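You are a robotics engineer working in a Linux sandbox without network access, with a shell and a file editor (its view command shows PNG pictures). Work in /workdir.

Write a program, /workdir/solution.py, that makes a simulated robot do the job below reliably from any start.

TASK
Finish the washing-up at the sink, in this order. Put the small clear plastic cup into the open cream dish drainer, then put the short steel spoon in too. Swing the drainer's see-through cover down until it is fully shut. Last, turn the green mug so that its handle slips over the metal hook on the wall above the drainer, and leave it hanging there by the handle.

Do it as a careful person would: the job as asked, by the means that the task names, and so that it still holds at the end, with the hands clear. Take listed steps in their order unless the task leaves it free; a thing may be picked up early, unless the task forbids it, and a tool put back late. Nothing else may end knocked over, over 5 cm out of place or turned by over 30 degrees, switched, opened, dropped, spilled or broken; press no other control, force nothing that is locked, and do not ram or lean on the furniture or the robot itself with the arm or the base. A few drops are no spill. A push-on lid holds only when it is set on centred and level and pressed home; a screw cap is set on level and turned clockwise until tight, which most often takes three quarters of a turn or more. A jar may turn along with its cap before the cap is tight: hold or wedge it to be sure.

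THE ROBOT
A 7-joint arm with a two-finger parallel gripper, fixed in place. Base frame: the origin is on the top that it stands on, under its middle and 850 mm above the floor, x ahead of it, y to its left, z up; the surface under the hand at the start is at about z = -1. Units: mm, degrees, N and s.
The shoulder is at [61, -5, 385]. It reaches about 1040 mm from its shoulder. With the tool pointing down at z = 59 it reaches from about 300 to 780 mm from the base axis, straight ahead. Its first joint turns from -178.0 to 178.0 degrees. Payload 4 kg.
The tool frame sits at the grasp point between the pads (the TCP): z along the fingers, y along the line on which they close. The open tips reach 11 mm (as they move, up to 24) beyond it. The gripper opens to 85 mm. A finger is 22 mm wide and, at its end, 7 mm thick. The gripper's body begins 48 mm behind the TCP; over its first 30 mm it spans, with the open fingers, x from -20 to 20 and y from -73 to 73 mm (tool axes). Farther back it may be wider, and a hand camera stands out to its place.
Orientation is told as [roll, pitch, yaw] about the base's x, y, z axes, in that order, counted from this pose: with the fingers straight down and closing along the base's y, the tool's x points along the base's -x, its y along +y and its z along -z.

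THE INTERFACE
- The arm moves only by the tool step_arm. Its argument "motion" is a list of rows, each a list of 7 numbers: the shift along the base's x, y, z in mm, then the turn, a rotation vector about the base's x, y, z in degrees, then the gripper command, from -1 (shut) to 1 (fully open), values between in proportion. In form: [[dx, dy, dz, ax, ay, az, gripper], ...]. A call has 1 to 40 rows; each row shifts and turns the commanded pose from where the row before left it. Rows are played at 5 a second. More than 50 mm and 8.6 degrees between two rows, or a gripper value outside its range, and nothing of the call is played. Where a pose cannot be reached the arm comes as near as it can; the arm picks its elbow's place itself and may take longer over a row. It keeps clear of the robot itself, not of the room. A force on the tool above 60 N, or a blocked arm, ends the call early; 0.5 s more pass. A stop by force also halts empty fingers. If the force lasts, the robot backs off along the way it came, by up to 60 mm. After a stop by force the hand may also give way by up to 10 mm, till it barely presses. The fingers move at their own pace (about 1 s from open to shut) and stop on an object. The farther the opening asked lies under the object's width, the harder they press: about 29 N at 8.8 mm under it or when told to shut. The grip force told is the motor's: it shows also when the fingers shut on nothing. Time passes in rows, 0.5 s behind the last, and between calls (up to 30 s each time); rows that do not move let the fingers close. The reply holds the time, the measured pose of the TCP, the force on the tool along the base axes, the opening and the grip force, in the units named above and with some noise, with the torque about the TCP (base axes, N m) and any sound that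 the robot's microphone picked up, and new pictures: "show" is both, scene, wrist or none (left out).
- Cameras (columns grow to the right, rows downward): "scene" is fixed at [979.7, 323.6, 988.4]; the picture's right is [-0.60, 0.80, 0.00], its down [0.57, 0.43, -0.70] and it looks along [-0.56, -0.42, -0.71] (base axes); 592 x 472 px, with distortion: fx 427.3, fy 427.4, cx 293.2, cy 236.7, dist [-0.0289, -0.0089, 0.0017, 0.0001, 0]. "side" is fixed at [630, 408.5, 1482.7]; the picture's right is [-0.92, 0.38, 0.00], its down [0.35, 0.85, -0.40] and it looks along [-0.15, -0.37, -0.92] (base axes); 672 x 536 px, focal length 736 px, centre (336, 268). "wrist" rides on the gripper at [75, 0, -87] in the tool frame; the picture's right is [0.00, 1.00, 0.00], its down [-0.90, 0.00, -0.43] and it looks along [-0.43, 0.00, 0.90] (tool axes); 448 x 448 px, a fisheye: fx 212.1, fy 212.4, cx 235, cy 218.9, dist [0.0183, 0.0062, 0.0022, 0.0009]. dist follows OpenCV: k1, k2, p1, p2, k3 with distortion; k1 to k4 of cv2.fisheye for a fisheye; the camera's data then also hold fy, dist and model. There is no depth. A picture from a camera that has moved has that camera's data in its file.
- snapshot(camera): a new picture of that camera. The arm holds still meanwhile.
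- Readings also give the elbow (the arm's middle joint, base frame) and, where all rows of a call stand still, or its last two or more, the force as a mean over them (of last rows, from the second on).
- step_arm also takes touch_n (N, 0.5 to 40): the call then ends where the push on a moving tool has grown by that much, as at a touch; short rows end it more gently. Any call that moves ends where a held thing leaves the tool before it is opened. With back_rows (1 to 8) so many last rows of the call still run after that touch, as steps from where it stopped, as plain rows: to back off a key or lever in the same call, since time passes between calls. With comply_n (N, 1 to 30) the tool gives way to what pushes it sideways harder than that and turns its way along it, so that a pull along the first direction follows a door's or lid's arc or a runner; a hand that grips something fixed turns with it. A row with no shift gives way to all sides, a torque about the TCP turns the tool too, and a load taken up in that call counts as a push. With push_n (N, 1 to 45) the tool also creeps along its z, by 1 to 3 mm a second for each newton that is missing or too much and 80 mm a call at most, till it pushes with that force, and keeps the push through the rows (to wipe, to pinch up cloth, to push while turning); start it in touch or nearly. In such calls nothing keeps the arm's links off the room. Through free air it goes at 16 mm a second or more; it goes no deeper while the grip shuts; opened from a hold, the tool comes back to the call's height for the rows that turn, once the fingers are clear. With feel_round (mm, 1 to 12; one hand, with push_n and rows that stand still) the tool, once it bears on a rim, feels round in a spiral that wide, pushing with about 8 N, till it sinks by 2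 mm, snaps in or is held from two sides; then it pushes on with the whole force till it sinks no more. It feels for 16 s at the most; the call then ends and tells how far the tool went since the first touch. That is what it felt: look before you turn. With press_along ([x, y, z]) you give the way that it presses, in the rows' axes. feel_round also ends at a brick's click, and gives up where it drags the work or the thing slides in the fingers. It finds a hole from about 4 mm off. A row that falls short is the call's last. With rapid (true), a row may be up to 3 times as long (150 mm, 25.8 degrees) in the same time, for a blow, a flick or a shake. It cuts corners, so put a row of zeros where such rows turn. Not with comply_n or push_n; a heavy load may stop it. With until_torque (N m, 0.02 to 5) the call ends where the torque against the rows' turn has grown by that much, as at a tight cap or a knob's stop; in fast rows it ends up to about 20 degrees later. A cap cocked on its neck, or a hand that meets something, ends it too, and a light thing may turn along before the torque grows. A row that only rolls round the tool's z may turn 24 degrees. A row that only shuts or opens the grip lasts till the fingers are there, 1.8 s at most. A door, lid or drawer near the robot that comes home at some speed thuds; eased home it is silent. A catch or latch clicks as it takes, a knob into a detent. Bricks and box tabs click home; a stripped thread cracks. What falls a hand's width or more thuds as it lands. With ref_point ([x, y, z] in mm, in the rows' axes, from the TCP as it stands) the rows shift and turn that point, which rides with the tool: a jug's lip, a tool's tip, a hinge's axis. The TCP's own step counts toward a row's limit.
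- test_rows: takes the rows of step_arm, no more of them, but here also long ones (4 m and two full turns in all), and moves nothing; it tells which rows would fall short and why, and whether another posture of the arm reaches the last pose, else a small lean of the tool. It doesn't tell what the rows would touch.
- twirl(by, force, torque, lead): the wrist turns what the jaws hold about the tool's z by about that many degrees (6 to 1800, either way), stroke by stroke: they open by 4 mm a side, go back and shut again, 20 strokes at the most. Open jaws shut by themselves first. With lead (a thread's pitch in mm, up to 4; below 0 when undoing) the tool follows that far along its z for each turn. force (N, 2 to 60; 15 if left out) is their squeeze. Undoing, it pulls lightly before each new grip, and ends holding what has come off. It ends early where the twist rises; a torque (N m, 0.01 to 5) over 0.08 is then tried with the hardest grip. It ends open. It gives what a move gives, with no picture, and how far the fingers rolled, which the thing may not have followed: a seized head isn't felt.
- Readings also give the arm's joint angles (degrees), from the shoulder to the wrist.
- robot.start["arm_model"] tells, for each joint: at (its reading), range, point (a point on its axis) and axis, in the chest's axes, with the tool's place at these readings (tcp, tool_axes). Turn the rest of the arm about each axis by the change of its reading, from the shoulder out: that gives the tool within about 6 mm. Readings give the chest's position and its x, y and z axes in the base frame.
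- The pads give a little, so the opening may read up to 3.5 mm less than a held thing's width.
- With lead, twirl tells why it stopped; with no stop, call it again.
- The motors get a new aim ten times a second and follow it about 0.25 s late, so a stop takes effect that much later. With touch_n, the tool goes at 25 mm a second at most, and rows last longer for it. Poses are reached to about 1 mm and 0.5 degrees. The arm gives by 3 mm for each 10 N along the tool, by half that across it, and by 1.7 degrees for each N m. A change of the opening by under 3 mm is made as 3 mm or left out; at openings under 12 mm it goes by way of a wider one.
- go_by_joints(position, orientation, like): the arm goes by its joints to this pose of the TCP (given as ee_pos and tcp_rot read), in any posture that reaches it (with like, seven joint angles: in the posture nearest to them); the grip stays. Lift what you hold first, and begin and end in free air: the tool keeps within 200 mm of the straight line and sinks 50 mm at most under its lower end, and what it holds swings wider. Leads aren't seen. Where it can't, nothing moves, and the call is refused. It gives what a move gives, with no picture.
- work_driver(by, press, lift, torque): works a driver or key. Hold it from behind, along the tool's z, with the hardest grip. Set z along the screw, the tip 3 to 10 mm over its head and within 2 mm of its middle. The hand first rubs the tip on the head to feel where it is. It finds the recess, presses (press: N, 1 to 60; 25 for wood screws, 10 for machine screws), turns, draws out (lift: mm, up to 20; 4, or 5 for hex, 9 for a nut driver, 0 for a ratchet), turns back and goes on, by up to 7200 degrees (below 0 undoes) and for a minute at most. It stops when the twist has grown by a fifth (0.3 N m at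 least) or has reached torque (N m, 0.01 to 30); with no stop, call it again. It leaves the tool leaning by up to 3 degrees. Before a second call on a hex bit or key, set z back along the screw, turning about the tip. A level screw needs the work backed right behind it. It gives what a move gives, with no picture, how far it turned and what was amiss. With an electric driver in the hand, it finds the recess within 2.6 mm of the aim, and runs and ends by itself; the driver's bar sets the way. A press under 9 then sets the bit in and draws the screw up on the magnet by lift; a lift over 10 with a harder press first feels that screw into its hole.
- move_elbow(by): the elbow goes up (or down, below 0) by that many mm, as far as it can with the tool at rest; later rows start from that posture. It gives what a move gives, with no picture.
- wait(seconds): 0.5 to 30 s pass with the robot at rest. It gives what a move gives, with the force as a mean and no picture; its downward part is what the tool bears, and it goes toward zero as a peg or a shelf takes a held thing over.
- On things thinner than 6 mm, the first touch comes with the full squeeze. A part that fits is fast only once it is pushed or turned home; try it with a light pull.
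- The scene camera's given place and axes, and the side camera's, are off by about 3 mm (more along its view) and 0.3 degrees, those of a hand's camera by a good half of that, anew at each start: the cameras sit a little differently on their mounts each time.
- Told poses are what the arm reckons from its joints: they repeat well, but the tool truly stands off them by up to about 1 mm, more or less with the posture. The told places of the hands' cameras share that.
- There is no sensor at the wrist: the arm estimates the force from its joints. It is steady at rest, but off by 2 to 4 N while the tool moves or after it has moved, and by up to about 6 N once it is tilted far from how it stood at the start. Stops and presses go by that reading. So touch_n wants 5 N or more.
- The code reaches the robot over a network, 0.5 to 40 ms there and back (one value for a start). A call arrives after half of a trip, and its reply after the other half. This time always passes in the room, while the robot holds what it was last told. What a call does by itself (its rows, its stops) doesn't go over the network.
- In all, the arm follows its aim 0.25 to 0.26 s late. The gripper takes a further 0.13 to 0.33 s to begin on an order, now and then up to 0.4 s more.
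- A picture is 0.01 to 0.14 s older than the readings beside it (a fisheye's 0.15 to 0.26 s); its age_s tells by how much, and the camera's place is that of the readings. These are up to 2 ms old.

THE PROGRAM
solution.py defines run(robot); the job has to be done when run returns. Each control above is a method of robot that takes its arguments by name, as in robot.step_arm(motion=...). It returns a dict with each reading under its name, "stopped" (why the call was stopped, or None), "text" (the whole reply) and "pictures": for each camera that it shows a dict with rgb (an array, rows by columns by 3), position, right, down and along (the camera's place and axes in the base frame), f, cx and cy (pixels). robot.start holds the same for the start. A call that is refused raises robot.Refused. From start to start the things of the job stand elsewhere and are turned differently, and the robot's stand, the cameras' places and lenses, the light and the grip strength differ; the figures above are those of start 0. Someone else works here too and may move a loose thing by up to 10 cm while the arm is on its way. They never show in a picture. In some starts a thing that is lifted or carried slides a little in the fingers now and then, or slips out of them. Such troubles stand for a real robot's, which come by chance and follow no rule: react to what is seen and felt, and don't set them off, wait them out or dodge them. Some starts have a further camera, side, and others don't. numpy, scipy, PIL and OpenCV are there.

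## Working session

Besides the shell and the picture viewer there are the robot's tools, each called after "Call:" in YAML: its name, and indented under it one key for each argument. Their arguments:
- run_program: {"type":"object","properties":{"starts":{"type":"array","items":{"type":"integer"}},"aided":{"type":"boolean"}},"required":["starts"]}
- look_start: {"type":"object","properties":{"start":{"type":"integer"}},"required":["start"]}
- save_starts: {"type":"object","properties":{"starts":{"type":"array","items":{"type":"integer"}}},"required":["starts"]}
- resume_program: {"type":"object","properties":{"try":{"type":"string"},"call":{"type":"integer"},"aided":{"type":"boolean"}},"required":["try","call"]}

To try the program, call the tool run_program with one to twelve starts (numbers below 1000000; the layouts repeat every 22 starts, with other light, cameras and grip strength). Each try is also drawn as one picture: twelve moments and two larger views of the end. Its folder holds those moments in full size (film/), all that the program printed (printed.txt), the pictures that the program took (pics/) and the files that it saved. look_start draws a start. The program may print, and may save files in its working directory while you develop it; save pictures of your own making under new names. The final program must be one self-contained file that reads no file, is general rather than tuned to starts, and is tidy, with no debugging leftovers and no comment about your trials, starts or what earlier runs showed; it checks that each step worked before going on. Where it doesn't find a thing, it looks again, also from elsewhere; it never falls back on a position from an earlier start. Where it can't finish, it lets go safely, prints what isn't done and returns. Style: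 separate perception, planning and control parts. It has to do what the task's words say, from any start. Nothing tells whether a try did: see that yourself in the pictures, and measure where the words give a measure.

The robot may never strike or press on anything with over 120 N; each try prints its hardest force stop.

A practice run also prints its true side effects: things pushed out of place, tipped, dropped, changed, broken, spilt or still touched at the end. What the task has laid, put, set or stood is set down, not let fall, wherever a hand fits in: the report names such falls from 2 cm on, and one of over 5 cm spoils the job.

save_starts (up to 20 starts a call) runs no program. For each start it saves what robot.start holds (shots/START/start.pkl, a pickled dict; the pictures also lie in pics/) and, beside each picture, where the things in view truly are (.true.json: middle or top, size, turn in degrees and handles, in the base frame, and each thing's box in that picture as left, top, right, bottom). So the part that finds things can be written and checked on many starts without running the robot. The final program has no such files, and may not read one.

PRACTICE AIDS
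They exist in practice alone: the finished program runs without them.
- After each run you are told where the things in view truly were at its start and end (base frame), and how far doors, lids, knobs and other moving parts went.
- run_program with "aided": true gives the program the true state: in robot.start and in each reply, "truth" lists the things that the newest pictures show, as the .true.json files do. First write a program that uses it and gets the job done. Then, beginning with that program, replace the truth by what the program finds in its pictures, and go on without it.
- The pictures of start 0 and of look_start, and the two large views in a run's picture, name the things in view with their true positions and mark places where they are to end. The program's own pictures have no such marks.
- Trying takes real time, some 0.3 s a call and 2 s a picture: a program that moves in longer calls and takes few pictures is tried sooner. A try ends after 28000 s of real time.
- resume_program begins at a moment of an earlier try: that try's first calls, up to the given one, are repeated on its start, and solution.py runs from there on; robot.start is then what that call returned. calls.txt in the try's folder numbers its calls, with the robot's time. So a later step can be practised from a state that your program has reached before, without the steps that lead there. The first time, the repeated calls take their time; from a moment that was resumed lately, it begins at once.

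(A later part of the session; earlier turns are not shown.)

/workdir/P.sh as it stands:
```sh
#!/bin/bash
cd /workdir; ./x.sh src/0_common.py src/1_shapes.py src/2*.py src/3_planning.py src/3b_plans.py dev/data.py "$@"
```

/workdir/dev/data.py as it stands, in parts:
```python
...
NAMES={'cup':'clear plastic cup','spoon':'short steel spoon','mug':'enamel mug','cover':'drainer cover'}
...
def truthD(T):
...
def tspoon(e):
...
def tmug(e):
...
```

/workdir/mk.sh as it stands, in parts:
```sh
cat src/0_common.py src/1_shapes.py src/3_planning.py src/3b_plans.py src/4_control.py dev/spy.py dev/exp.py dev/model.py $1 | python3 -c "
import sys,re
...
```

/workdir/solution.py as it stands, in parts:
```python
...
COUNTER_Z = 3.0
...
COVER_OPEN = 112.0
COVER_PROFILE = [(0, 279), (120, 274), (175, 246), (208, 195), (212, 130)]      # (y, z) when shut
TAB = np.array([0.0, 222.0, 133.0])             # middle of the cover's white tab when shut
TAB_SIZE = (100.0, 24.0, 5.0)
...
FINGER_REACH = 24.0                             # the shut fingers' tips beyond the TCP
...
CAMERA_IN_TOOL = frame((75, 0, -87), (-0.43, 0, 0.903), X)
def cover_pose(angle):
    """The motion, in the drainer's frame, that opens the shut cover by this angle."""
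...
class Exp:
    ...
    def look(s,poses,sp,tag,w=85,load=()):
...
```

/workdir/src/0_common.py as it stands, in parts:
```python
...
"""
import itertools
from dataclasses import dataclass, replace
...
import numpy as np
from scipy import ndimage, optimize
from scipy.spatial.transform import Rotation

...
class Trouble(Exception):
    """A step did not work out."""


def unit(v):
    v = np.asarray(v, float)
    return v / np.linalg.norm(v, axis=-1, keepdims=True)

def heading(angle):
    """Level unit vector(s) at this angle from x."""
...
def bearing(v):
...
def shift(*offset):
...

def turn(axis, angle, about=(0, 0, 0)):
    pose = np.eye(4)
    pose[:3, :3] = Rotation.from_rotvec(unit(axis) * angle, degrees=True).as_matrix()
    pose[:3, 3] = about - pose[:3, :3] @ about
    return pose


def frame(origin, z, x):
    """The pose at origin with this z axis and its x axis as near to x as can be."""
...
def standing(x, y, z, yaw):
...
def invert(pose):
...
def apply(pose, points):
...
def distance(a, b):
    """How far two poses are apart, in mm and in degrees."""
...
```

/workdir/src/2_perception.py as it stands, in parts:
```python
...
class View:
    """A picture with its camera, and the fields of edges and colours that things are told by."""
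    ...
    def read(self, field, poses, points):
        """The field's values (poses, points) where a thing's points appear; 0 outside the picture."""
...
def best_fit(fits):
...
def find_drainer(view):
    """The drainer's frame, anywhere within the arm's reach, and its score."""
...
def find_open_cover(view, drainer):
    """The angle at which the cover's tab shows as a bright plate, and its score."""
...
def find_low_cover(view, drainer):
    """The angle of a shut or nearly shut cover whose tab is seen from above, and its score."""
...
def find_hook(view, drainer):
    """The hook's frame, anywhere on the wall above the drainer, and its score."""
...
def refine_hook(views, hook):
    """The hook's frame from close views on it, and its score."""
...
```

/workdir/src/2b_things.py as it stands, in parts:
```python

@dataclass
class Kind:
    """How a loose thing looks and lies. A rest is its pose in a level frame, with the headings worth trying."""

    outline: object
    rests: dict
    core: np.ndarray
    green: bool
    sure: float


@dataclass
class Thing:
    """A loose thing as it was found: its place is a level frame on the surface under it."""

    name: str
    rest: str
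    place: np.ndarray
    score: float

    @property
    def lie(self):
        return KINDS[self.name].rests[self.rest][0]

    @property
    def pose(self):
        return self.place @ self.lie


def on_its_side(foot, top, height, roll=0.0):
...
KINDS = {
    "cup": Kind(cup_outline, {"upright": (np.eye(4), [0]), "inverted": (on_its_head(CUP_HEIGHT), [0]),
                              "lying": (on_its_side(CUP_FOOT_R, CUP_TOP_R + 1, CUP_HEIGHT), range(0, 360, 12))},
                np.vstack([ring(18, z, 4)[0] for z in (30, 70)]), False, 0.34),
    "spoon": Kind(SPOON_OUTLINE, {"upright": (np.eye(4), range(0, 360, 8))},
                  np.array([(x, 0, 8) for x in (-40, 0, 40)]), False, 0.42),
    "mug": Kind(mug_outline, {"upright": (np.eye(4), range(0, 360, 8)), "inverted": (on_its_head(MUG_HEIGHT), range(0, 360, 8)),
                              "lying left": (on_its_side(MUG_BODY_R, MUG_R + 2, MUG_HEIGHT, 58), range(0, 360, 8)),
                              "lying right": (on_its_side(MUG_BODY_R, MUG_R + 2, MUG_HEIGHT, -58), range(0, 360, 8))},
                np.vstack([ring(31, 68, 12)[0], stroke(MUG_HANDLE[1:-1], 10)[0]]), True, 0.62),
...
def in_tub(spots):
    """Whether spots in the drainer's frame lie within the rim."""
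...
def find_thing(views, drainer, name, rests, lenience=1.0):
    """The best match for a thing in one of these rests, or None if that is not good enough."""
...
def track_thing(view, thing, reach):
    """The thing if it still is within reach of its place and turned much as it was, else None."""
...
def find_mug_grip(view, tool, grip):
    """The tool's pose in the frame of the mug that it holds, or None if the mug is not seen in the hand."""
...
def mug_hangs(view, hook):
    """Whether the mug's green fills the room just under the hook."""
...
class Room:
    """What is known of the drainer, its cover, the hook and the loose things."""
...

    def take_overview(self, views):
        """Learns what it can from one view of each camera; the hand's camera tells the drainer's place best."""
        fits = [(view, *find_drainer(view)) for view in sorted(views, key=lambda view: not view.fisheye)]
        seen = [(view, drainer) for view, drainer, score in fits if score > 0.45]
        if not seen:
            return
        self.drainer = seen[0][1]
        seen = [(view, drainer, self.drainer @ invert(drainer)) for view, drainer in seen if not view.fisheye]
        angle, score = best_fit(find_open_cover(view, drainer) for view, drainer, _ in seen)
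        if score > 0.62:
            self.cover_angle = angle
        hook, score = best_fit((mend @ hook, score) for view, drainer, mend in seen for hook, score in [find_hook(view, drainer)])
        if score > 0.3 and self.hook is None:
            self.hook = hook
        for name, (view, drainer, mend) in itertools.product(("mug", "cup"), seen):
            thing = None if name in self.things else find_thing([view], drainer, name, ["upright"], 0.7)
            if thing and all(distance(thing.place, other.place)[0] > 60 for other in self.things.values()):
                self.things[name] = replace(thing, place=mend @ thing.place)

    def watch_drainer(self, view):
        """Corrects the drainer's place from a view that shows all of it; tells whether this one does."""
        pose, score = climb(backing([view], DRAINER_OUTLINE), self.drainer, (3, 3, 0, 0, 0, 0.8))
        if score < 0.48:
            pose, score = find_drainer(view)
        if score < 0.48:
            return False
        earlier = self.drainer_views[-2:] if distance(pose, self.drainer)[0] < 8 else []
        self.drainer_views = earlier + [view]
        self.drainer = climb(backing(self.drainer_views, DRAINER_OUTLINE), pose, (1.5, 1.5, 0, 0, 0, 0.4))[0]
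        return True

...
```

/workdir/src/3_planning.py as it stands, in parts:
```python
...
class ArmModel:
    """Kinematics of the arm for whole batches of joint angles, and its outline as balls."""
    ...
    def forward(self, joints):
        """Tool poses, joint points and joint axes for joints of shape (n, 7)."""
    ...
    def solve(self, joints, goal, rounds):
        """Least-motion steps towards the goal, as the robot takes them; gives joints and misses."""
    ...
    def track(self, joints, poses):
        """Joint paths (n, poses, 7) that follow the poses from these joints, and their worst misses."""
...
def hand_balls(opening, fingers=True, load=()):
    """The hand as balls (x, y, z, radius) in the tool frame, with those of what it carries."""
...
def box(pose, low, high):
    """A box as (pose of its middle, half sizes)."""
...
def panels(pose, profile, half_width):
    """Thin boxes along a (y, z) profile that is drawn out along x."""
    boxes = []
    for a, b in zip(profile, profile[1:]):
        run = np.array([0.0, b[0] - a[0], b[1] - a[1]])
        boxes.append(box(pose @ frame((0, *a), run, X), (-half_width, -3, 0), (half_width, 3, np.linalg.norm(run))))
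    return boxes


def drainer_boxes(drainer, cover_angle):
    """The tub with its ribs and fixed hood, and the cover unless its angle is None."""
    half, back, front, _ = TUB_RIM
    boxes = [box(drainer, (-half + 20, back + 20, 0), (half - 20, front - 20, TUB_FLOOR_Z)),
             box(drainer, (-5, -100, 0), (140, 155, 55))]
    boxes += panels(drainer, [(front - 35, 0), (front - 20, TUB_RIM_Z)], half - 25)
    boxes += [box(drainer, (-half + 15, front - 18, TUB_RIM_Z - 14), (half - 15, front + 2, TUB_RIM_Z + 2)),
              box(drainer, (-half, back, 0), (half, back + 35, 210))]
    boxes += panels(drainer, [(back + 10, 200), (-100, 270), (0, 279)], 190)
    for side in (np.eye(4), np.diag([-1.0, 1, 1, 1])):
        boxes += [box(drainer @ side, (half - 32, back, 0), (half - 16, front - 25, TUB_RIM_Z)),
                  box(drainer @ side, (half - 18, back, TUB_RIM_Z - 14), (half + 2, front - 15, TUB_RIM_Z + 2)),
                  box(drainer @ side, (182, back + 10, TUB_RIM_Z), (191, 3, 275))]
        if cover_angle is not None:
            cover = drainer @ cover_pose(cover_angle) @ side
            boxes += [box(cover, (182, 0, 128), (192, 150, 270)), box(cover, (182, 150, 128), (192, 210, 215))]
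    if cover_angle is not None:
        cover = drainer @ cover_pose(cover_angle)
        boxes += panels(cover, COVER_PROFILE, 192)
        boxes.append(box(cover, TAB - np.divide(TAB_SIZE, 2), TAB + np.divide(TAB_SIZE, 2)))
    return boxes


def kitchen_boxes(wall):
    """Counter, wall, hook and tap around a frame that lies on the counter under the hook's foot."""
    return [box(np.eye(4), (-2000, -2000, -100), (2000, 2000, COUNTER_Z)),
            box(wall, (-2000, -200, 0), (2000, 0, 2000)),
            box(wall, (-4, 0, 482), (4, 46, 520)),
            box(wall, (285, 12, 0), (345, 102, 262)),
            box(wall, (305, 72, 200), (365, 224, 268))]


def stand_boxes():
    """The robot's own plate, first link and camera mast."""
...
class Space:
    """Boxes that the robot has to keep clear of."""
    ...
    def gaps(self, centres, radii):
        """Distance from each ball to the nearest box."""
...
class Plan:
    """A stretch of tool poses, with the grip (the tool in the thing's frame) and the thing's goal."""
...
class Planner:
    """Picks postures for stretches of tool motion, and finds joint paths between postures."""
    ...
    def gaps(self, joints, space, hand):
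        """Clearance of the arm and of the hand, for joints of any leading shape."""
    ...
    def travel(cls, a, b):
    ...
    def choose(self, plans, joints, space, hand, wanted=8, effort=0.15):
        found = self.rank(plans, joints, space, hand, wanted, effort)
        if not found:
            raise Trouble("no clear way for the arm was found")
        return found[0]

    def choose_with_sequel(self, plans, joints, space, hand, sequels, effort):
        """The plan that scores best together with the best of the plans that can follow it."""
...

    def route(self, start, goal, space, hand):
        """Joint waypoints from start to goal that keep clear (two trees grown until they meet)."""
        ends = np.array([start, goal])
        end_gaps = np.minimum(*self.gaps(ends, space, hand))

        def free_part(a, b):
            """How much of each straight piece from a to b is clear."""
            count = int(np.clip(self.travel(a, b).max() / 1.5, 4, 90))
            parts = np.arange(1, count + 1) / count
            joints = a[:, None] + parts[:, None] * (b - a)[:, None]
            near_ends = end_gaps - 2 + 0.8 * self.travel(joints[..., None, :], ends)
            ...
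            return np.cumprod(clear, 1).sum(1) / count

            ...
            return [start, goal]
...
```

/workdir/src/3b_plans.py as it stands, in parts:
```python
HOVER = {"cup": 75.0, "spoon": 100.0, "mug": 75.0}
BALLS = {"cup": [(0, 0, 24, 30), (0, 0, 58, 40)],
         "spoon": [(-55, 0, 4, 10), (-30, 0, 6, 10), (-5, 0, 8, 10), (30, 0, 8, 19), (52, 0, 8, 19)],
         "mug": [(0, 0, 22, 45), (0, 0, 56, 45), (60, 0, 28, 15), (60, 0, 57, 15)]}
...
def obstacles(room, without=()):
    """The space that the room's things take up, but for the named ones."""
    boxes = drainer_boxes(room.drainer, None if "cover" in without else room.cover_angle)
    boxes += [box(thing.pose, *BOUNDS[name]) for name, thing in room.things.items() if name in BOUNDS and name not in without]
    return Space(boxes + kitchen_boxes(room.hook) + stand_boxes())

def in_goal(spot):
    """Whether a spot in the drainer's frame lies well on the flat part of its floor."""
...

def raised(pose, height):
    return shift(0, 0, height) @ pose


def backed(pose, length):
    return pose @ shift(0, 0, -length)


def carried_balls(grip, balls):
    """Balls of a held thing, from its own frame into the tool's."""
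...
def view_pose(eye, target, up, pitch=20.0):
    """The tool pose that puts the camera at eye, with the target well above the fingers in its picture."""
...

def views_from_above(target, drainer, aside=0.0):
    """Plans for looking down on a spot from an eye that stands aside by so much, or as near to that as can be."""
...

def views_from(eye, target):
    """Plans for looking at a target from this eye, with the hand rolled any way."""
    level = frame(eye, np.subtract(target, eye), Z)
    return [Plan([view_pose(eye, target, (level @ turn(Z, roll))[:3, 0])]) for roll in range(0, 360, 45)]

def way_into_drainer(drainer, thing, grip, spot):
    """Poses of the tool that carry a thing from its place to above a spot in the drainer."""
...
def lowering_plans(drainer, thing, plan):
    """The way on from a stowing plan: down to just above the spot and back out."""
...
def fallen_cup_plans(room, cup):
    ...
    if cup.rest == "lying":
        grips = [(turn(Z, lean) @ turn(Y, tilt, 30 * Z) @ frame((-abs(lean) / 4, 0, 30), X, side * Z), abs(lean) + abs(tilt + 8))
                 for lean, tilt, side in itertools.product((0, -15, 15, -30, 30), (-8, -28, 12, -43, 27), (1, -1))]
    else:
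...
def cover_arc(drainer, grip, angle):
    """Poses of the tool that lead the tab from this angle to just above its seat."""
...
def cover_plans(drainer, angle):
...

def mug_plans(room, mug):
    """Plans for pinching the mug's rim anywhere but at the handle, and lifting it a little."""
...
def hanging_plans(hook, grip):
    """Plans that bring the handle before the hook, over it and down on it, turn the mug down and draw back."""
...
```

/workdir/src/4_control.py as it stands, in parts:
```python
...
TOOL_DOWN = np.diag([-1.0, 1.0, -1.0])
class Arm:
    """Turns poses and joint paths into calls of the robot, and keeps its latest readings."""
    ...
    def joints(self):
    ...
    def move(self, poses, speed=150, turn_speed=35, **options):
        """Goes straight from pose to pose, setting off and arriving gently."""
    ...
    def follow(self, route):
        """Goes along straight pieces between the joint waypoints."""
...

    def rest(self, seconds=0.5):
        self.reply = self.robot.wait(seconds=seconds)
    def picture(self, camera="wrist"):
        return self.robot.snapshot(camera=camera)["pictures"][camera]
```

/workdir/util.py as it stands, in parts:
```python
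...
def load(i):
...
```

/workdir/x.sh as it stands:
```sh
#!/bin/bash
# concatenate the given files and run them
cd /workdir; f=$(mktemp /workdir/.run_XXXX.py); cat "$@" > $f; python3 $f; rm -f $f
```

```bash
cd /workdir && python3 - <<'E'
s=open('src/2b_things.py').read()
a=s.index('    def take_overview('); b=s.index('    def watch_drainer(')
s=s[:a]+'''    def take_overview(self, views):
        """Learns what it can from one view of each camera; the hand's camera tells the drainer's place best."""
        fits = [(view, *find_drainer(view)) for view in sorted(views, key=lambda view: not view.fisheye)]
        seen = [(view, drainer) for view, drainer, score in fits if score > 0.45]
        if seen and self.drainer is None:
            self.drainer = seen[0][1]
        seen = [(view, drainer, self.drainer @ invert(drainer)) for view, drainer in seen if not view.fisheye]
        angle, score = best_fit(find_open_cover(view, drainer) for view, drainer, _ in seen)
        self.cover_angle = angle if score > 0.62 else None
        for view, drainer, mend in seen:
            hook, score = find_hook(view, drainer)
            if score > 0.3 and self.hook is None:
                self.hook = mend @ hook
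        for name, (view, drainer, mend) in itertools.product(("mug", "cup"), seen):
            thing = None if name in self.things else find_thing([view], drainer, name, ["upright"], 0.7)
            if thing and all(distance(thing.place, other.place)[0] > 60 for other in self.things.values()):
                self.things[name] = replace(thing, place=mend @ thing.place)

'''+s[b:]
open('src/2b_things.py','w').write(s)

s=open('src/3_planning.py').read()
s=s.replace('''def drainer_boxes(drainer, cover_angle):
    """The tub with its ribs and fixed hood, and the cover unless its angle is None."""''','''def drainer_boxes(drainer):
    """The tub with its ribs and fixed hood."""''')
a=s.index('        if cover_angle is not None:\n            cover = drainer @ cover_pose(cover_angle) @ side'); b=s.index('def kitchen_boxes')
s=s[:a]+'''    return boxes


def cover_boxes(drainer, angle):
    cover = drainer @ cover_pose(angle)
    boxes = panels(cover, COVER_PROFILE, 192) + [box(cover, TAB - np.divide(TAB_SIZE, 2), TAB + np.divide(TAB_SIZE, 2))]
    for x in (-192, 182):
        boxes += [box(cover, (x, 0, 128), (x + 10, 150, 270)), box(cover, (x, 150, 128), (x + 10, 210, 215))]
    return boxes


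'''+s[b:]
s=s.replace('raise Trouble("no clear','raise Impasse("no clear')
s=s.replace('''    def route(self, start, goal, space, hand):''','''    def way_out(self, joints, pose, space, hand):
        """The pose, straight back along the tool, from which the arm can travel."""
        poses = [backed(pose, length) for length in range(0, 101, 20)]
        path = self.model.track(joints[None], poses)[0][0]
        return poses[np.minimum(np.minimum(*self.gaps(path, space, hand)), self.TRAVEL_GAP).argmax()]

    def route(self, start, goal, space, hand):''')
open('src/3_planning.py','w').write(s)

s=open('src/0_common.py').read()
s=s.replace('from scipy import ndimage, optimize\n','').replace('''    """A step did not work out."""
''','''    """A step did not work out."""


class Impasse(Trouble):
    """A step found no way to go on."""
''')
s=s.replace('''def turn(axis''','''def raised(pose, height):
    return shift(0, 0, height) @ pose


def backed(pose, length):
    return pose @ shift(0, 0, -length)


def turn(axis''')
open('src/0_common.py','w').write(s)

s=open('src/3b_plans.py').read()
s=s.replace('''def raised(pose, height):
    return shift(0, 0, height) @ pose


def backed(pose, length):
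    return pose @ shift(0, 0, -length)


''','')
s=s.replace('''    boxes = drainer_boxes(room.drainer, None if "cover" in without else room.cover_angle)
''','''    boxes = drainer_boxes(room.drainer) + kitchen_boxes(room.hook) + stand_boxes()
    if "cover" not in without:
        for angle in (0, COVER_OPEN) if room.cover_angle is None else (room.cover_angle,):
            boxes += cover_boxes(room.drainer, angle)
''').replace("return Space(boxes + kitchen_boxes(room.hook) + stand_boxes())","return Space(boxes)")
s=s.replace("abs(lean) + abs(tilt + 8))","abs(lean) + abs(tilt - 9))").replace("(-8, -28, 12, -43, 27)","(9, -11, 29, -26, 44)")
a=s.index('def views_from_above('); b=s.index('def views_from(')
s=s[:a]+'''def views_from_above(drainer, spot, unlike=None):
    """Plans for looking down on a spot in the drainer's frame, if need be from an eye well away from another."""
    plans = []
    for offset in itertools.product((0, -90, 90), (0, 80, 150), (0, 80)):
        target, eye = apply(drainer, [(*spot[:2], COUNTER_Z), np.add((*spot[:2], 278), offset)])
        penalty = 0.4 * np.linalg.norm(offset) + (0 if unlike is None else max(0, 80 - np.linalg.norm((eye - unlike)[:2])))
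        plans += [Plan([view_pose(eye, target, heading(yaw))], penalty) for yaw in range(0, 360, 45)]
    return plans


'''+s[b:]
s=s.replace('''def views_from(eye, target):
    """Plans for looking at a target from this eye, with the hand rolled any way."""
    level = frame(eye, np.subtract(target, eye), Z)
''','''def views_from(pose, eye, target):
    """Plans for looking at a target from an eye, both given in this frame, with the hand rolled any way."""
    eye, target = apply(pose, [eye, target])
    level = frame(eye, target - eye, pose[:3, 0])
''')
s=s.replace('''def mug_plans(''','''def pressing_plans(drainer, angle):
    """Plans for pressing the tab of a cover that stands ajar down with the shut fingers' tips."""
    tools = [turn(X, -tilt, TAB) @ frame(TAB + (FINGER_REACH + 2.5) * Z, -Z, side * X) for tilt in (20, 35) for side in (1, -1)]
    return [Plan([raised(drainer @ cover_pose(angle) @ tool, 25), raised(drainer @ tool, -3)]) for tool in tools]


def mug_plans(''')
s+='''

@dataclass
class Handling:
    """How a thing in a certain rest is taken: its plans, and the fingers' opening on the way to it."""

    plans: object
    opening: float


HANDLING = {("cup", "upright"): Handling(cup_plans, 36), ("cup", "lying"): Handling(fallen_cup_plans, 76),
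            ("cup", "inverted"): Handling(fallen_cup_plans, 80), ("spoon", "upright"): Handling(spoon_plans, 27),
            **{("mug", rest): Handling(mug_plans, 34) for rest in KINDS["mug"].rests}}
'''
open('src/3b_plans.py','w').write(s)

s=open('src/4_control.py').read()
s=s.replace('''    @property
    def force(self):
        return np.array(self.reply["wrist_force"], float)

''','''    @property
    def balls(self):
        """The arm and the hand as rows of centres and radii."""
        hand = hand_balls(self.opening)
        balls = np.column_stack([part.squeeze() for part in self.model.balls(self.joints[None], hand)])
        balls[-len(hand):, :3] = apply(self.pose, hand[:, :3])
        return balls

''')
a=s.index('    def rest(self')
s=s[:a]+'''    def look(self, cameras=("wrist",)):
        """A view from each of these cameras, once the arm has been at rest for longer than their pictures lag."""
        self.reply = self.robot.wait(seconds=0.5)
        return [View(self.robot.snapshot(camera=camera)["pictures"][camera], self.balls) for camera in cameras]
'''
open('src/4_control.py','w').write(s)
E
cat > src/5_task.py <<'E'
# ======================================================================================
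# The job
# ======================================================================================

LOOKOUTS = [(130, 300), (260, 130), (-70, 60), (-80, 310), (-260, 120)]
HOOK_EYES = [(-130, 130, 560), (-10, 170, 540), (-100, 190, 610)]
THREADING_SHIFTS = [(0, 0, 0), (0, -5, 0), (0, 5, 0), (-8, 0, 0), (8, 0, 0)]
EMPTY_GRIP = 1.2
SHUT_ANGLE = 1.2


@dataclass
class Load:
    """What the hand holds: the thing as it lay, the plan it was taken by, and the posture above its old place."""

    thing: Thing
    plan: Plan
    lifted: np.ndarray = None


class Job:
    """Does the steps with the arm, by what the cameras show of the room."""

    def __init__(self, robot):
        self.arm = Arm(robot)
        self.planner = Planner(self.arm.model)
        self.room = Room()
        self.first_pictures = robot.start["pictures"]
        self.load = None

    # ---- Moving ----------------------------------------------------------------------

    def hand(self):
        carried = carried_balls(self.load.plan.grip, BALLS[self.load.thing.name]) if self.load else ()
        return hand_balls(self.arm.opening, load=carried)

    def check(self, stop=None):
        """Raises if the hand has lost its load, or if a move that should have run freely was stopped."""
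        if self.load and self.arm.opening < EMPTY_GRIP:
            thing, grip = self.load.thing, self.load.plan.grip
            below = shift(*(self.arm.pose @ invert(grip))[:2, 3], COUNTER_Z)
            self.room.things[thing.name], self.load = Thing(thing.name, "upright", below, 0.0), None
            raise Trouble(f"the {thing.name} slipped out of the fingers")
        if stop:
            raise Trouble(f"the arm {stop}")

    def go(self, joints):
        if Planner.travel(joints, self.arm.joints) > 3:
            self.check(self.arm.follow(self.planner.route(self.arm.joints, joints, obstacles(self.room), self.hand())))

    def set_down(self, depth):
        """Lowers the load till it is borne, by this depth at the most, and lets go of it."""
        self.arm.move([raised(self.arm.aim, -depth)], 15 if depth < 50 else 25, touch_n=5)
        self.check()
        thing, grip = self.load.thing, self.load.plan.grip
        self.arm.grip(HANDLING[thing.name, thing.rest].opening)
        self.room.things[thing.name] = replace(thing, place=self.arm.pose @ invert(thing.lie @ grip))
        self.load = None

    def free_hand(self):
        """Sets down whatever the hand holds, where it came from if possible, and draws back."""
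        if self.load and self.load.lifted is not None:
            with contextlib.suppress(Trouble):
                self.go(self.load.lifted)
        if self.load:
            with contextlib.suppress(Trouble):
                self.set_down(self.arm.aim[2, 3])
        if self.arm.asked_opening == 0:
            self.arm.grip(20)
        if self.room.hook is not None:
            self.arm.move([self.planner.way_out(self.arm.joints, self.arm.aim, obstacles(self.room), self.hand())], 60)

    def persist(self, step):
        """Tries a step till it works, freeing the hand after each mishap."""
        troubles = []
        while len(troubles) < 9 and sum(isinstance(trouble, Impasse) for trouble in troubles) < 2:
            try:
                return step()
            except Trouble as trouble:
                print("Mishap:", trouble)
                troubles.append(trouble)
                self.free_hand()
        raise troubles[-1]

    # ---- Looking ---------------------------------------------------------------------

    def look_from(self, plans):
        self.go(self.planner.choose(plans, self.arm.joints, obstacles(self.room), self.hand(), 5).joints)
        view, = self.arm.look()
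        self.room.watch_drainer(view)
        return view

    def get_bearings(self):
        """Finds the drainer, its open cover and the hook; looks again with the hand elsewhere if one is missing."""
        room = self.room
        views = [View(picture, self.arm.balls) for picture in self.first_pictures.values()]
        for side in (1, -1, -1, 1):
            room.take_overview(views)
            if room.hook is not None and room.cover_angle is not None:
                return
            self.arm.move([turn(Z, 10 * side) @ raised(self.arm.aim, 30)], 60, 15)
            views = self.arm.look(self.first_pictures)
        raise Impasse("the drainer with its open cover and the hook were not found")

    def locate(self, name):
        """Looks for a thing where it was last known to be, then all round the drainer."""
        room, spots = self.room, LOOKOUTS
        if name in room.things:
            last = room.spot(room.things[name])[:2]
            spots = [last] + sorted(LOOKOUTS, key=lambda spot: np.linalg.norm(spot - last))
        for spot in spots:
            with contextlib.suppress(Impasse):
                views = [self.look_from(views_from_above(room.drainer, spot))]
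                thing = find_thing(views, room.drainer, name, ["upright"])
                if not thing:
                    views.append(self.look_from(views_from_above(room.drainer, spot, views[0].eye)))
                    thing = find_thing(views, room.drainer, name, KINDS[name].rests, 0.85)
                if thing:
                    room.things[name] = thing
                    return thing
        raise Impasse(f"the {name} was not found")

    # ---- Cup and spoon ---------------------------------------------------------------

    def take(self, name, sequels, effort):
        """Finds a thing and grips it in a way that also suits the best of the plans that follow."""
        arm, room = self.arm, self.room
        thing = self.locate(name)
        handling = HANDLING[name, thing.rest]
        plan = self.planner.choose_with_sequel(handling.plans(room, thing), arm.joints, obstacles(room, [name]),
                                               hand_balls(handling.opening), lambda plan: sequels(thing, plan), effort)
        arm.grip(handling.opening)
        self.go(plan.joints)
        thing = track_thing(arm.look()[0], thing, 9)
        if not thing:
            raise Trouble(f"the {name} is no longer where it was seen")
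        room.things[name] = thing
        pick = thing.pose @ plan.grip
        self.check(arm.move([backed(pick, 45)], 80))
        if name == "spoon":
            self.check(arm.move([raised(pick, 10)], 25, touch_n=6))
            arm.move([raised(pick, -8)], 15, touch_n=5)
        else:
            self.check(arm.move([pick], 25, touch_n=6))
        arm.grip(0)
        if arm.opening < EMPTY_GRIP:
            raise Trouble(f"the fingers missed the {name}")
        self.load = Load(room.things.pop(name), plan)

    def lift(self, pose):
        self.check(self.arm.move([pose], 100))
        self.load.lifted = self.arm.joints

    def put_in(self, name):
        arm, room = self.arm, self.room
        self.take(name, lambda thing, plan: lowering_plans(room.drainer, thing, plan), 0.6)
        thing, plan = self.load.thing, self.load.plan
        way = way_into_drainer(room.drainer, thing, plan.grip, plan.goal)
        self.lift(way[0])
        self.check(arm.move(way[1:]))
        lowering = self.planner.choose(lowering_plans(room.drainer, thing, plan), arm.joints, obstacles(room),
                                       hand_balls(arm.opening), 1, 0.6)
        self.go(lowering.joints)
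        self.check(arm.move(lowering.poses[:2], 100))
        self.set_down(26)
        self.check(arm.move([backed(arm.aim, HOVER[name])], 100))
        placed = replace(thing, place=room.drainer @ plan.goal)
        room.things[name] = track_thing(arm.look()[0], placed, 21) or self.locate(name)
        if not in_goal(room.spot(room.things[name])):
            raise Trouble(f"the {name} did not stay where it was put")

    def stow(self, name):
        """Puts a thing into the drainer; one that lies in there but cannot be taken again is left as it is."""
        try:
            self.persist(lambda: self.put_in(name))
        except Trouble as trouble:
            if name not in self.room.things or not in_tub(self.room.spot(self.room.things[name])):
                raise
            print(f"The {name} went into the drainer, but may not have been set down properly: {trouble}")

    # ---- Cover -----------------------------------------------------------------------

    def swing_cover(self):
        """Leads the cover down by its tab, then lets the tab ride down between the loosened fingers."""
        arm, room = self.arm, self.room
        plan = self.planner.choose(cover_plans(room.drainer, room.cover_angle - 0.5), arm.joints,
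                                   obstacles(room, ["cover"]), hand_balls(30, False), 10)
        self.go(plan.joints)
        view, = arm.look()
        room.watch_drainer(view)
        angle, score = find_open_cover(view, room.drainer)
        if score > 0.42 and abs(angle - room.cover_angle) > 5:
            room.cover_angle = angle
            raise Trouble("the cover is no longer where it was seen")
        arc = cover_arc(room.drainer, plan.grip, room.cover_angle - 0.5)
        room.cover_angle = None
        try:
            self.check(arm.move(arc[:1], 25, touch_n=6))
            arm.grip(0)
            if arm.opening < EMPTY_GRIP:
                raise Trouble("the fingers missed the cover's tab")
            self.check(arm.move(arc[1:], 100, 25))
            arm.grip(16)
            seat = arm.aim[2, 3] - 21
            for _ in range(4):
                arm.move([raised(arm.aim, seat - arm.aim[2, 3])], 10, touch_n=5)
                if arm.pose[2, 3] < seat + 5:
                    break
                arm.move([raised(arm.pose, 2), shift(4 * room.drainer[:3, 1] + 2 * Z) @ arm.pose], 20)
            arm.move([raised(arm.pose, 2)], 20)
            room.cover_angle = 0.0
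        finally:
            arm.grip(max(arm.asked_opening, 16))
            arm.move([backed(arm.aim, 60)], 60)

    def press_cover(self):
        arm, room = self.arm, self.room
        arm.grip(0)
        plan = self.planner.choose(pressing_plans(room.drainer, room.cover_angle), arm.joints,
                                   obstacles(room, ["cover"]), hand_balls(0, False))
        self.go(plan.joints)
        arm.move(plan.poses[1:], 15, touch_n=12)
        self.check(arm.move(plan.poses[:1], 60))

    def shut_cover(self):
        arm, room = self.arm, self.room
        arm.grip(35)
        if room.cover_angle is None:
            room.take_overview(arm.look(self.first_pictures))
        if room.cover_angle is not None and room.cover_angle >= 20:
            self.look_from(views_from(room.drainer, (-30, 270, 420), (0, 40, 280)))
            self.swing_cover()
        elif room.cover_angle:
            self.press_cover()
        arm.grip(35)
        for eye in ((0, 240, 350), (-60, 270, 330)):
            view = self.look_from(views_from(room.drainer, eye, (0, 180, 130)))
            angle, score = find_low_cover(view, room.drainer)
            if score > 0.25 and angle <= SHUT_ANGLE:
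                room.cover_angle = 0.0
                return
        room.cover_angle = angle if score > 0.25 else None
        raise Trouble("the cover is not seen to be shut")

    # ---- Mug -------------------------------------------------------------------------

    def look_at_hook(self, eye):
        return self.look_from(views_from(self.room.hook, eye, (0, 20, 520)))

    def measure_hook(self, first_view):
        views = [first_view]
        for eye in HOOK_EYES[1:]:
            views.append(self.look_at_hook(eye))
            rough, _ = best_fit([refine_hook(views[-1:], self.room.hook), find_hook(views[-1], self.room.drainer)])
            hook, score = refine_hook(views, rough)
            if score > 0.33:
                self.room.hook = hook
                return
        raise Trouble("the hook is not seen from close by")

    def present_mug(self, hook):
        """Brings the mug before the hook, sees how it sits in the fingers, and gives the poses for hanging it."""
        arm = self.arm
        for effort in (0.2, 1.0):
            plan = self.planner.choose(hanging_plans(hook, self.load.plan.grip), arm.joints, obstacles(self.room),
                                       hand_balls(24), 3, effort)
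            self.go(plan.joints)
            if effort < 1:
                grip = find_mug_grip(arm.look()[0], arm.pose, self.load.plan.grip)
                self.load.plan = self.load.plan if grip is None else replace(self.load.plan, grip=grip)
        return plan.poses

    def thread(self, before, above, seated):
        """Lowers the handle over the hook's tip; tells whether a light pull finds it caught, else goes back."""
        arm = self.arm
        self.check(arm.move([before], 50))
        if not arm.move([above], 25, touch_n=6):
            arm.move([seated], 20, touch_n=6)
        self.check()
        if distance(arm.pose, seated)[0] < 10:
            seated = arm.aim
            caught = arm.move([shift(24 * self.room.hook[:3, 1]) @ seated], 12, touch_n=5)
            self.check()
            if caught:
                self.check(arm.move([seated], 25))
                return True
        arm.move([raised(arm.aim, above[2, 3] - arm.aim[2, 3])], 25, touch_n=10)
        self.check(arm.move([before], 50))
        return False

    def hang_mug(self):
        arm, room = self.arm, self.room
        view = self.look_at_hook(HOOK_EYES[0])
        if mug_hangs(view, room.hook):
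            return
        self.measure_hook(view)
        self.take("mug", lambda thing, plan: hanging_plans(room.hook, plan.grip), 0.2)
        self.lift(raised(arm.aim, 60))
        for offset in THREADING_SHIFTS:
            poses = self.present_mug(room.hook @ shift(offset))
            if self.thread(*poses[:3]):
                break
        else:
            raise Trouble("the mug's handle did not catch on the hook")
        arm.move(poses[3:-1], 40, 15, touch_n=10)
        arm.grip(28)
        room.things["mug"], self.load = Thing("mug", "upright", room.hook @ shift(0, 45, 400), 0.0), None
        self.check(arm.move([backed(arm.aim, 70)], 40))
        if not any(mug_hangs(self.look_at_hook(eye), room.hook) for eye in ((-110, 220, 520), (-40, 260, 500))):
            raise Trouble("the mug is not seen to hang on the hook")


def run(robot):
    job = Job(robot)
    steps = {"putting the cup into the drainer": lambda: job.stow("cup"),
             "putting the spoon into the drainer": lambda: job.stow("spoon"),
             "shutting the cover": lambda: job.persist(job.shut_cover),
             "hanging up the mug": lambda: job.persist(job.hang_mug)}
    try:
        job.get_bearings()
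        for name, step in list(steps.items()):
            step()
            del steps[name]
    except Trouble as trouble:
        print(f"Stopped, as {trouble}. Not done: {', '.join(steps)}.")
    else:
        print("Done: cup and spoon are in the drainer, its cover is shut and the mug hangs on the hook.")
E
sed -i 's/^import itertools/import contextlib\nimport itertools/' src/0_common.py
cat > dev/debug.py <<'E'


import pickle, sys, time, traceback
np.set_printoptions(precision=1,suppress=True,linewidth=220)
class Spy:
    def __init__(s,robot):
        s._r=robot; s.start=robot.start; s.Refused=robot.Refused; s.log=[]; s.n=0; s.last=robot.start; s.calls=[]
    def where(s):
        f=sys._getframe(2); out=[]
        while f:
            if isinstance(f.f_locals.get('self'),Job) and f.f_code.co_name not in ('persist','<lambda>','go','check','stow','<genexpr>','wrapped'):
                out.append(f.f_code.co_name+(':'+f.f_locals['name'] if f.f_code.co_name=='put_in' else ''))
            f=f.f_back
        return '.'.join(out[::-1])
    def __getattr__(s,name):
        f=getattr(s._r,name)
        def g(**kw):
            s.n+=1; tag=s.where()
            try: r=f(**kw)
            except s.Refused as e:
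                print('#',s.n,name,'REFUSED',str(e)[:90]); raise
            if name=='snapshot':
                s.log.append(dict(n=s.n,tag=tag,cam=kw['camera'],pic=r['pictures'][kw['camera']],ee=s.last['ee_pos'],rot=s.last['tcp_rot'],q=s.last['joint angles'],w=s.last['gripper_width'],truth=r.get('truth'),drainer=JOB.room.drainer,hook=JOB.room.hook))
                print(f"# {s.n} t{s.last['time_s']:.0f} pic {len(s.log)-1} {tag} w{s.last['gripper_width']}")
            elif 'ee_pos' in r:
                s.last=r; s.calls.append((s.n,name,tag,kw,{k:v for k,v in r.items() if k not in ('pictures','truth')}))
                known=('time_s','ee_pos','tcp_rot','wrist_f','wrist_t','gripper_w','grasp_f','joint','elbow','chest','stops so','hardest press','mean force')
                extra=[l for l in r['text'].split('\n') if not l.startswith(known) and 'as much as was asked' not in l]
                if extra or 'touch_n' in kw:
                    D=JOB.room.drainer
                    print(f"# {s.n} t{r['time_s']:.0f} {name[:4]} {tag} D",apply(invert(D),r['ee_pos']) if D is not None else '','F',r['wrist_force'],'w',r['gripper_width'],[e[:80] for e in extra] if extra else ('touched' if r['stopped'] else 'free'))
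            return r
        return g
def show(v):
    D=JOB.room.drainer
    if isinstance(v,Thing): return f'{v.rest} {v.score:.2f} {apply(invert(D),v.place[:3,3])} yaw {bearing((invert(D)@v.place)[:3,0]):.0f}'
    if isinstance(v,Plan): return f'score {v.score:.0f} pen {v.penalty:.0f} q {v.joints.round().astype(int)}'+(f' grip {v.grip[:3,3]} {v.grip[:3,2]}' if v.grip is not None else '')+(f' goal {v.goal[:2,3]} {bearing(v.goal[:3,0]):.0f}' if isinstance(v.goal,np.ndarray) else f' {v.goal or ""}')
    if isinstance(v,tuple): return ' '.join(map(show,v))
    if isinstance(v,np.ndarray) and v.shape==(4,4): return f'{v[:3,3]} {bearing(v[:3,0]):.1f}'
    if isinstance(v,(float,np.floating)): return f'{v:.2f}'
    return str(v)
def traced(f,quiet=lambda *a:False):
    def wrapped(*a,**k):
        t=time.process_time(); v=f(*a,**k)
        if JOB.room.drainer is not None and not quiet(*a): print('    ',f.__name__,*[x for x in a if isinstance(x,str)],show(v),'(%.1fs)'%(time.process_time()-t))
        return v
    return wrapped
for _n in ('find_thing','track_thing','find_mug_grip','mug_hangs','find_open_cover','find_low_cover','refine_hook','find_hook'): globals()[_n]=traced(globals()[_n])
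Planner.choose=traced(Planner.choose,lambda s,plans,*a:len(plans[0].poses)==1); Planner.choose_with_sequel=traced(Planner.choose_with_sequel)
_init=Job.__init__
def _keep(self,robot):
    global JOB; JOB=self; _init(self,robot)
Job.__init__=_keep
_watch=Room.watch_drainer
def _w(self,view):
    before=self.drainer; ok=_watch(self,view)
    if ok: print('     drainer',show(self.drainer),'moved',show(invert(before)@self.drainer))
    return ok
Room.watch_drainer=_w
_run=run
def run(robot):
    spy=Spy(robot)
    try: _run(spy)
    finally:
        print('end t',spy.last['time_s'],'drainer',show(JOB.room.drainer))
        pickle.dump(spy.log,open('log.pkl','wb')); pickle.dump(spy.calls,open('calls.pkl','wb'))
E
cat > build.sh <<'E'
#!/bin/bash
# build.sh [extra files]: join the parts into solution.py
cd /workdir; python3 - "$@" <<'P'
import sys,glob
parts=[open(f).read().strip('\n') for f in sorted(glob.glob('src/*.py'))+sys.argv[1:]]
open('solution.py','w').write('\n\n\n'.join(parts)+'\n')
P
python3 -c "import solution"; wc -l solution.py
E
chmod +x build.sh; ./build.sh dev/debug.py
```

```text
1632 solution.py
```

```bash
cd /workdir && cat > dev/mock.py <<'E'
"""kinematic stand-in for the robot, with perception replaced by the truth; for logic and planning only"""
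import sys,time,collections
class Mock:
    class Refused(Exception): pass
    def __init__(s,i,seed=0,move=0.0,slip=0.0):
        s.start,T=util.load(i); s.m=ArmModel(s.start); s.q=np.array(s.start['joint angles'],float); s.p=s.m.forward(s.q[None])[0][0]; s.w=85.; s.t=0
        s.rng=np.random.default_rng(seed+1000*i); s.D=truthD(T); s.W=s.D@shift(72,-175,0); e={'T':T}; c=T[NAMES['cup']]['centre']
        s.things={'cup':Thing('cup','upright',standing(c[0],c[1],3,bearing(s.D[:3,0])),.5),'spoon':Thing('spoon','upright',tspoon(e),.5),'mug':Thing('mug','upright',tmug(e),.8)}
        s.cover=112; s.held=None; s.hung=False; s.slip=slip; s.notes=[]; s.mingap=(99,'')
        for n in s.things:
            if s.rng.random()<move: s.shove(n,100)
    def shove(s,n,r,rest=None):
        t=s.things[n]
        for _ in range(200):
            p=apply(invert(s.D),t.place[:3,3])+s.rng.uniform(.3,1)*r*heading(s.rng.uniform(0,360)); m=40 if n!='spoon' else 25
            if rest=='lying': m=48
            if in_tub(t.place[:3,3]@np.zeros((3,3))+apply(invert(s.D),t.place[:3,3])) and rest:
                if not(-165+m<p[0]<-m and -110+m<p[1]<185-m): continue
                p[2]=18
            else:
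                if (abs(p[0])<190+m and p[1]<212+m) or p[0]>305 and p[1]<320 or p[1]>385 or p[1]<-30: continue
                p[2]=3
            pl=s.D@standing(*p,s.rng.uniform(0,360) if (rest and (n!='cup' or rest=='lying')) else bearing((invert(s.D)@t.place)[:3,0]))
            if all(distance(pl,o.place)[0]>(100 if 'spoon' not in (k,n) else 85) for k,o in s.things.items() if k!=n):
                s.things[n]=replace(t,place=pl,rest=rest or t.rest); s.notes.append(f'{n} {rest or "moved"} {p.round()}'); return
    def reply(s,stop=None):
        a=Rotation.from_matrix(s.p[:3,:3]@TOOL_DOWN).as_euler('xyz',degrees=True)
        return {'ee_pos':s.p[:3,3].tolist(),'tcp_rot':a.tolist(),'joint angles':s.q.tolist(),'gripper_width':s.w,'stopped':stop,'time_s':s.t,'pictures':{}}
    def carry(s):
        if s.held in s.things:
            t=s.things[s.held]; s.things[s.held]=replace(t,place=s.p@invert(s.g))
            if s.rng.random()<s.slip and s.things[s.held].place[2,3]>25:
                n=s.held; s.held=None; s.w=0; p=s.things[n].place; s.things[n]=replace(t,place=standing(p[0,3],p[1,3],3,0))
                s.shove(n,80,'upright' if n=='spoon' else s.rng.choice(['lying','lying','upright'] if n=='cup' else ['lying left','lying right','upright'])); return 'held thing left'
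    def step_arm(s,motion,touch_n=None):
        assert 1<=len(motion)<=40
        for r in motion:
            assert np.linalg.norm(r[:3])<=50 and np.linalg.norm(r[3:6])<=8.6,r
            n=s.p.copy(); n[:3,3]+=r[:3]; n[:3,:3]=Rotation.from_rotvec(r[3:6],degrees=True).as_matrix()@n[:3,:3]; s.t+=.2
            if touch_n and s.held in s.things:
                pl=n@invert(s.g); d=apply(invert(s.D),pl[:3,3])
                if r[2]<0 and pl[2,3]<(17 if in_tub(d) else 2): return s.reply('touch')
                if pl[2,3]>400 and np.dot(r[:3],s.W[:3,1])>1.5 and touch_n==5: return s.reply('touch')
            if touch_n and n[2,3]<24 and r[2]<0 and s.w<30: return s.reply('touch')
            q,miss=s.m.solve(s.q[None],n,10)
            if miss[0]>3: return s.reply('fell short')
            s.q=q[0]; s.p=n; w=(r[6]+1)*42.5
            if w==0 and not s.held and s.w>0:
                near=[k for k,t in s.things.items() if np.linalg.norm(apply(t.pose,(0,0,10 if k=='spoon' else 55))-n[:3,3])<50]
                if np.linalg.norm(apply(s.D@cover_pose(s.cover),TAB)-n[:3,3])<30: s.held='cover'; s.w=5
                elif near: s.held=near[0]; s.g=invert(s.things[s.held].place)@n; s.w=7
                else: s.w=0
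            elif w>0:
                if s.held=='cover': s.cover=0
                if s.held=='mug' and n[2,3]>400: s.hung=True
                s.held=None; s.w=w
            if s.carry(): return s.reply('held thing left')
        s.t+=.5; return s.reply()
    def go_by_joints(s,position,orientation,like):
        s.t+=1+Planner.travel(s.q,np.array(like))/40; s.q=np.array(like); s.p=s.m.forward(s.q[None])[0][0]; return s.reply(s.carry())
    def wait(s,seconds): s.t+=seconds; return s.reply()
    def snapshot(s,camera): return {'pictures':{camera:None}}
class View:
    def __init__(s,pic,balls): s.eye=(M.p@CAMERA_IN_TOOL)[:3,3]
def _over(s,views):
    s.drainer=M.D; s.hook=M.W; s.cover_angle=M.cover if M.cover>20 else None
    for n in ('cup','mug'): s.things.setdefault(n,M.things[n])
Room.take_overview=_over; Room.watch_drainer=lambda s,v:True
def find_thing(views,D,name,rests,l=1):
    t=M.things[name]; return t if t.rest in rests and np.linalg.norm((t.place[:3,3]-views[0].eye)[:2])<200 else None
def track_thing(v,t,reach): u=M.things[t.name]; return u if distance(u.place,t.place)[0]<reach+5 else None
find_mug_grip=lambda v,tool,g:g@turn(Z,3); mug_hangs=lambda v,h:M.hung
find_open_cover=lambda v,D:(M.cover,.6); find_low_cover=lambda v,D:(M.cover,.4); refine_hook=lambda v,h:(M.W,.5); find_hook=lambda v,D:(M.W,.5)
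def trial(i,**k):
    global M
    M=Mock(i,**k); t=time.time(); import io
    buf=io.StringIO()
    with contextlib.redirect_stdout(buf): run(M)
    out=buf.getvalue().strip().split('\n')
    print(i,'OK ' if out[-1].startswith('Done') and not any('may not' in o for o in out) else 'BAD',f'sim {M.t:.0f}s cpu {time.time()-t:.0f}s',M.notes,[o.replace('Mishap: ','') for o in out if not o.startswith('Done') and 'slipped' not in o],flush=True)
E
cat > M.sh <<'E'
#!/bin/bash
cd /workdir; OMP_NUM_THREADS=1 OPENBLAS_NUM_THREADS=1 ./x.sh src/*.py dev/data.py dev/mock.py <(echo; echo "$1")
E
chmod +x M.sh; (./M.sh 'for i in range(0,11): trial(i)' > /tmp/a.txt 2>&1 &  ./M.sh 'for i in range(11,22): trial(i)' > /tmp/b.txt 2>&1; wait); cat /tmp/a.txt /tmp/b.txt
```

```text
0 OK  sim 139s cpu 9s [] []
1 OK  sim 144s cpu 10s [] []
2 OK  sim 139s cpu 11s [] []
3 OK  sim 145s cpu 13s [] []
4 OK  sim 141s cpu 14s [] []
5 OK  sim 137s cpu 14s [] []
6 OK  sim 135s cpu 12s [] []
7 OK  sim 140s cpu 14s [] []
8 OK  sim 146s cpu 13s [] []
9 OK  sim 141s cpu 11s [] []
10 OK  sim 144s cpu 12s [] []
11 OK  sim 147s cpu 13s [] []
12 OK  sim 143s cpu 12s [] []
13 OK  sim 135s cpu 13s [] []
14 OK  sim 135s cpu 12s [] []
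15 OK  sim 146s cpu 14s [] []
16 OK  sim 147s cpu 11s [] []
17 OK  sim 141s cpu 14s [] []
18 OK  sim 140s cpu 12s [] []
19 OK  sim 141s cpu 14s [] []
20 OK  sim 143s cpu 11s [] []
21 OK  sim 149s cpu 11s [] []
```

```bash
cd /workdir && nohup nice ./M.sh '
for seed in range(2):
  for i in range(22): trial(i,seed=seed,move=0.8)
for i in range(22): trial(i,seed=5,slip=0.02)' > /tmp/mock1.txt 2>&1 &
```

```text
(no output)
```

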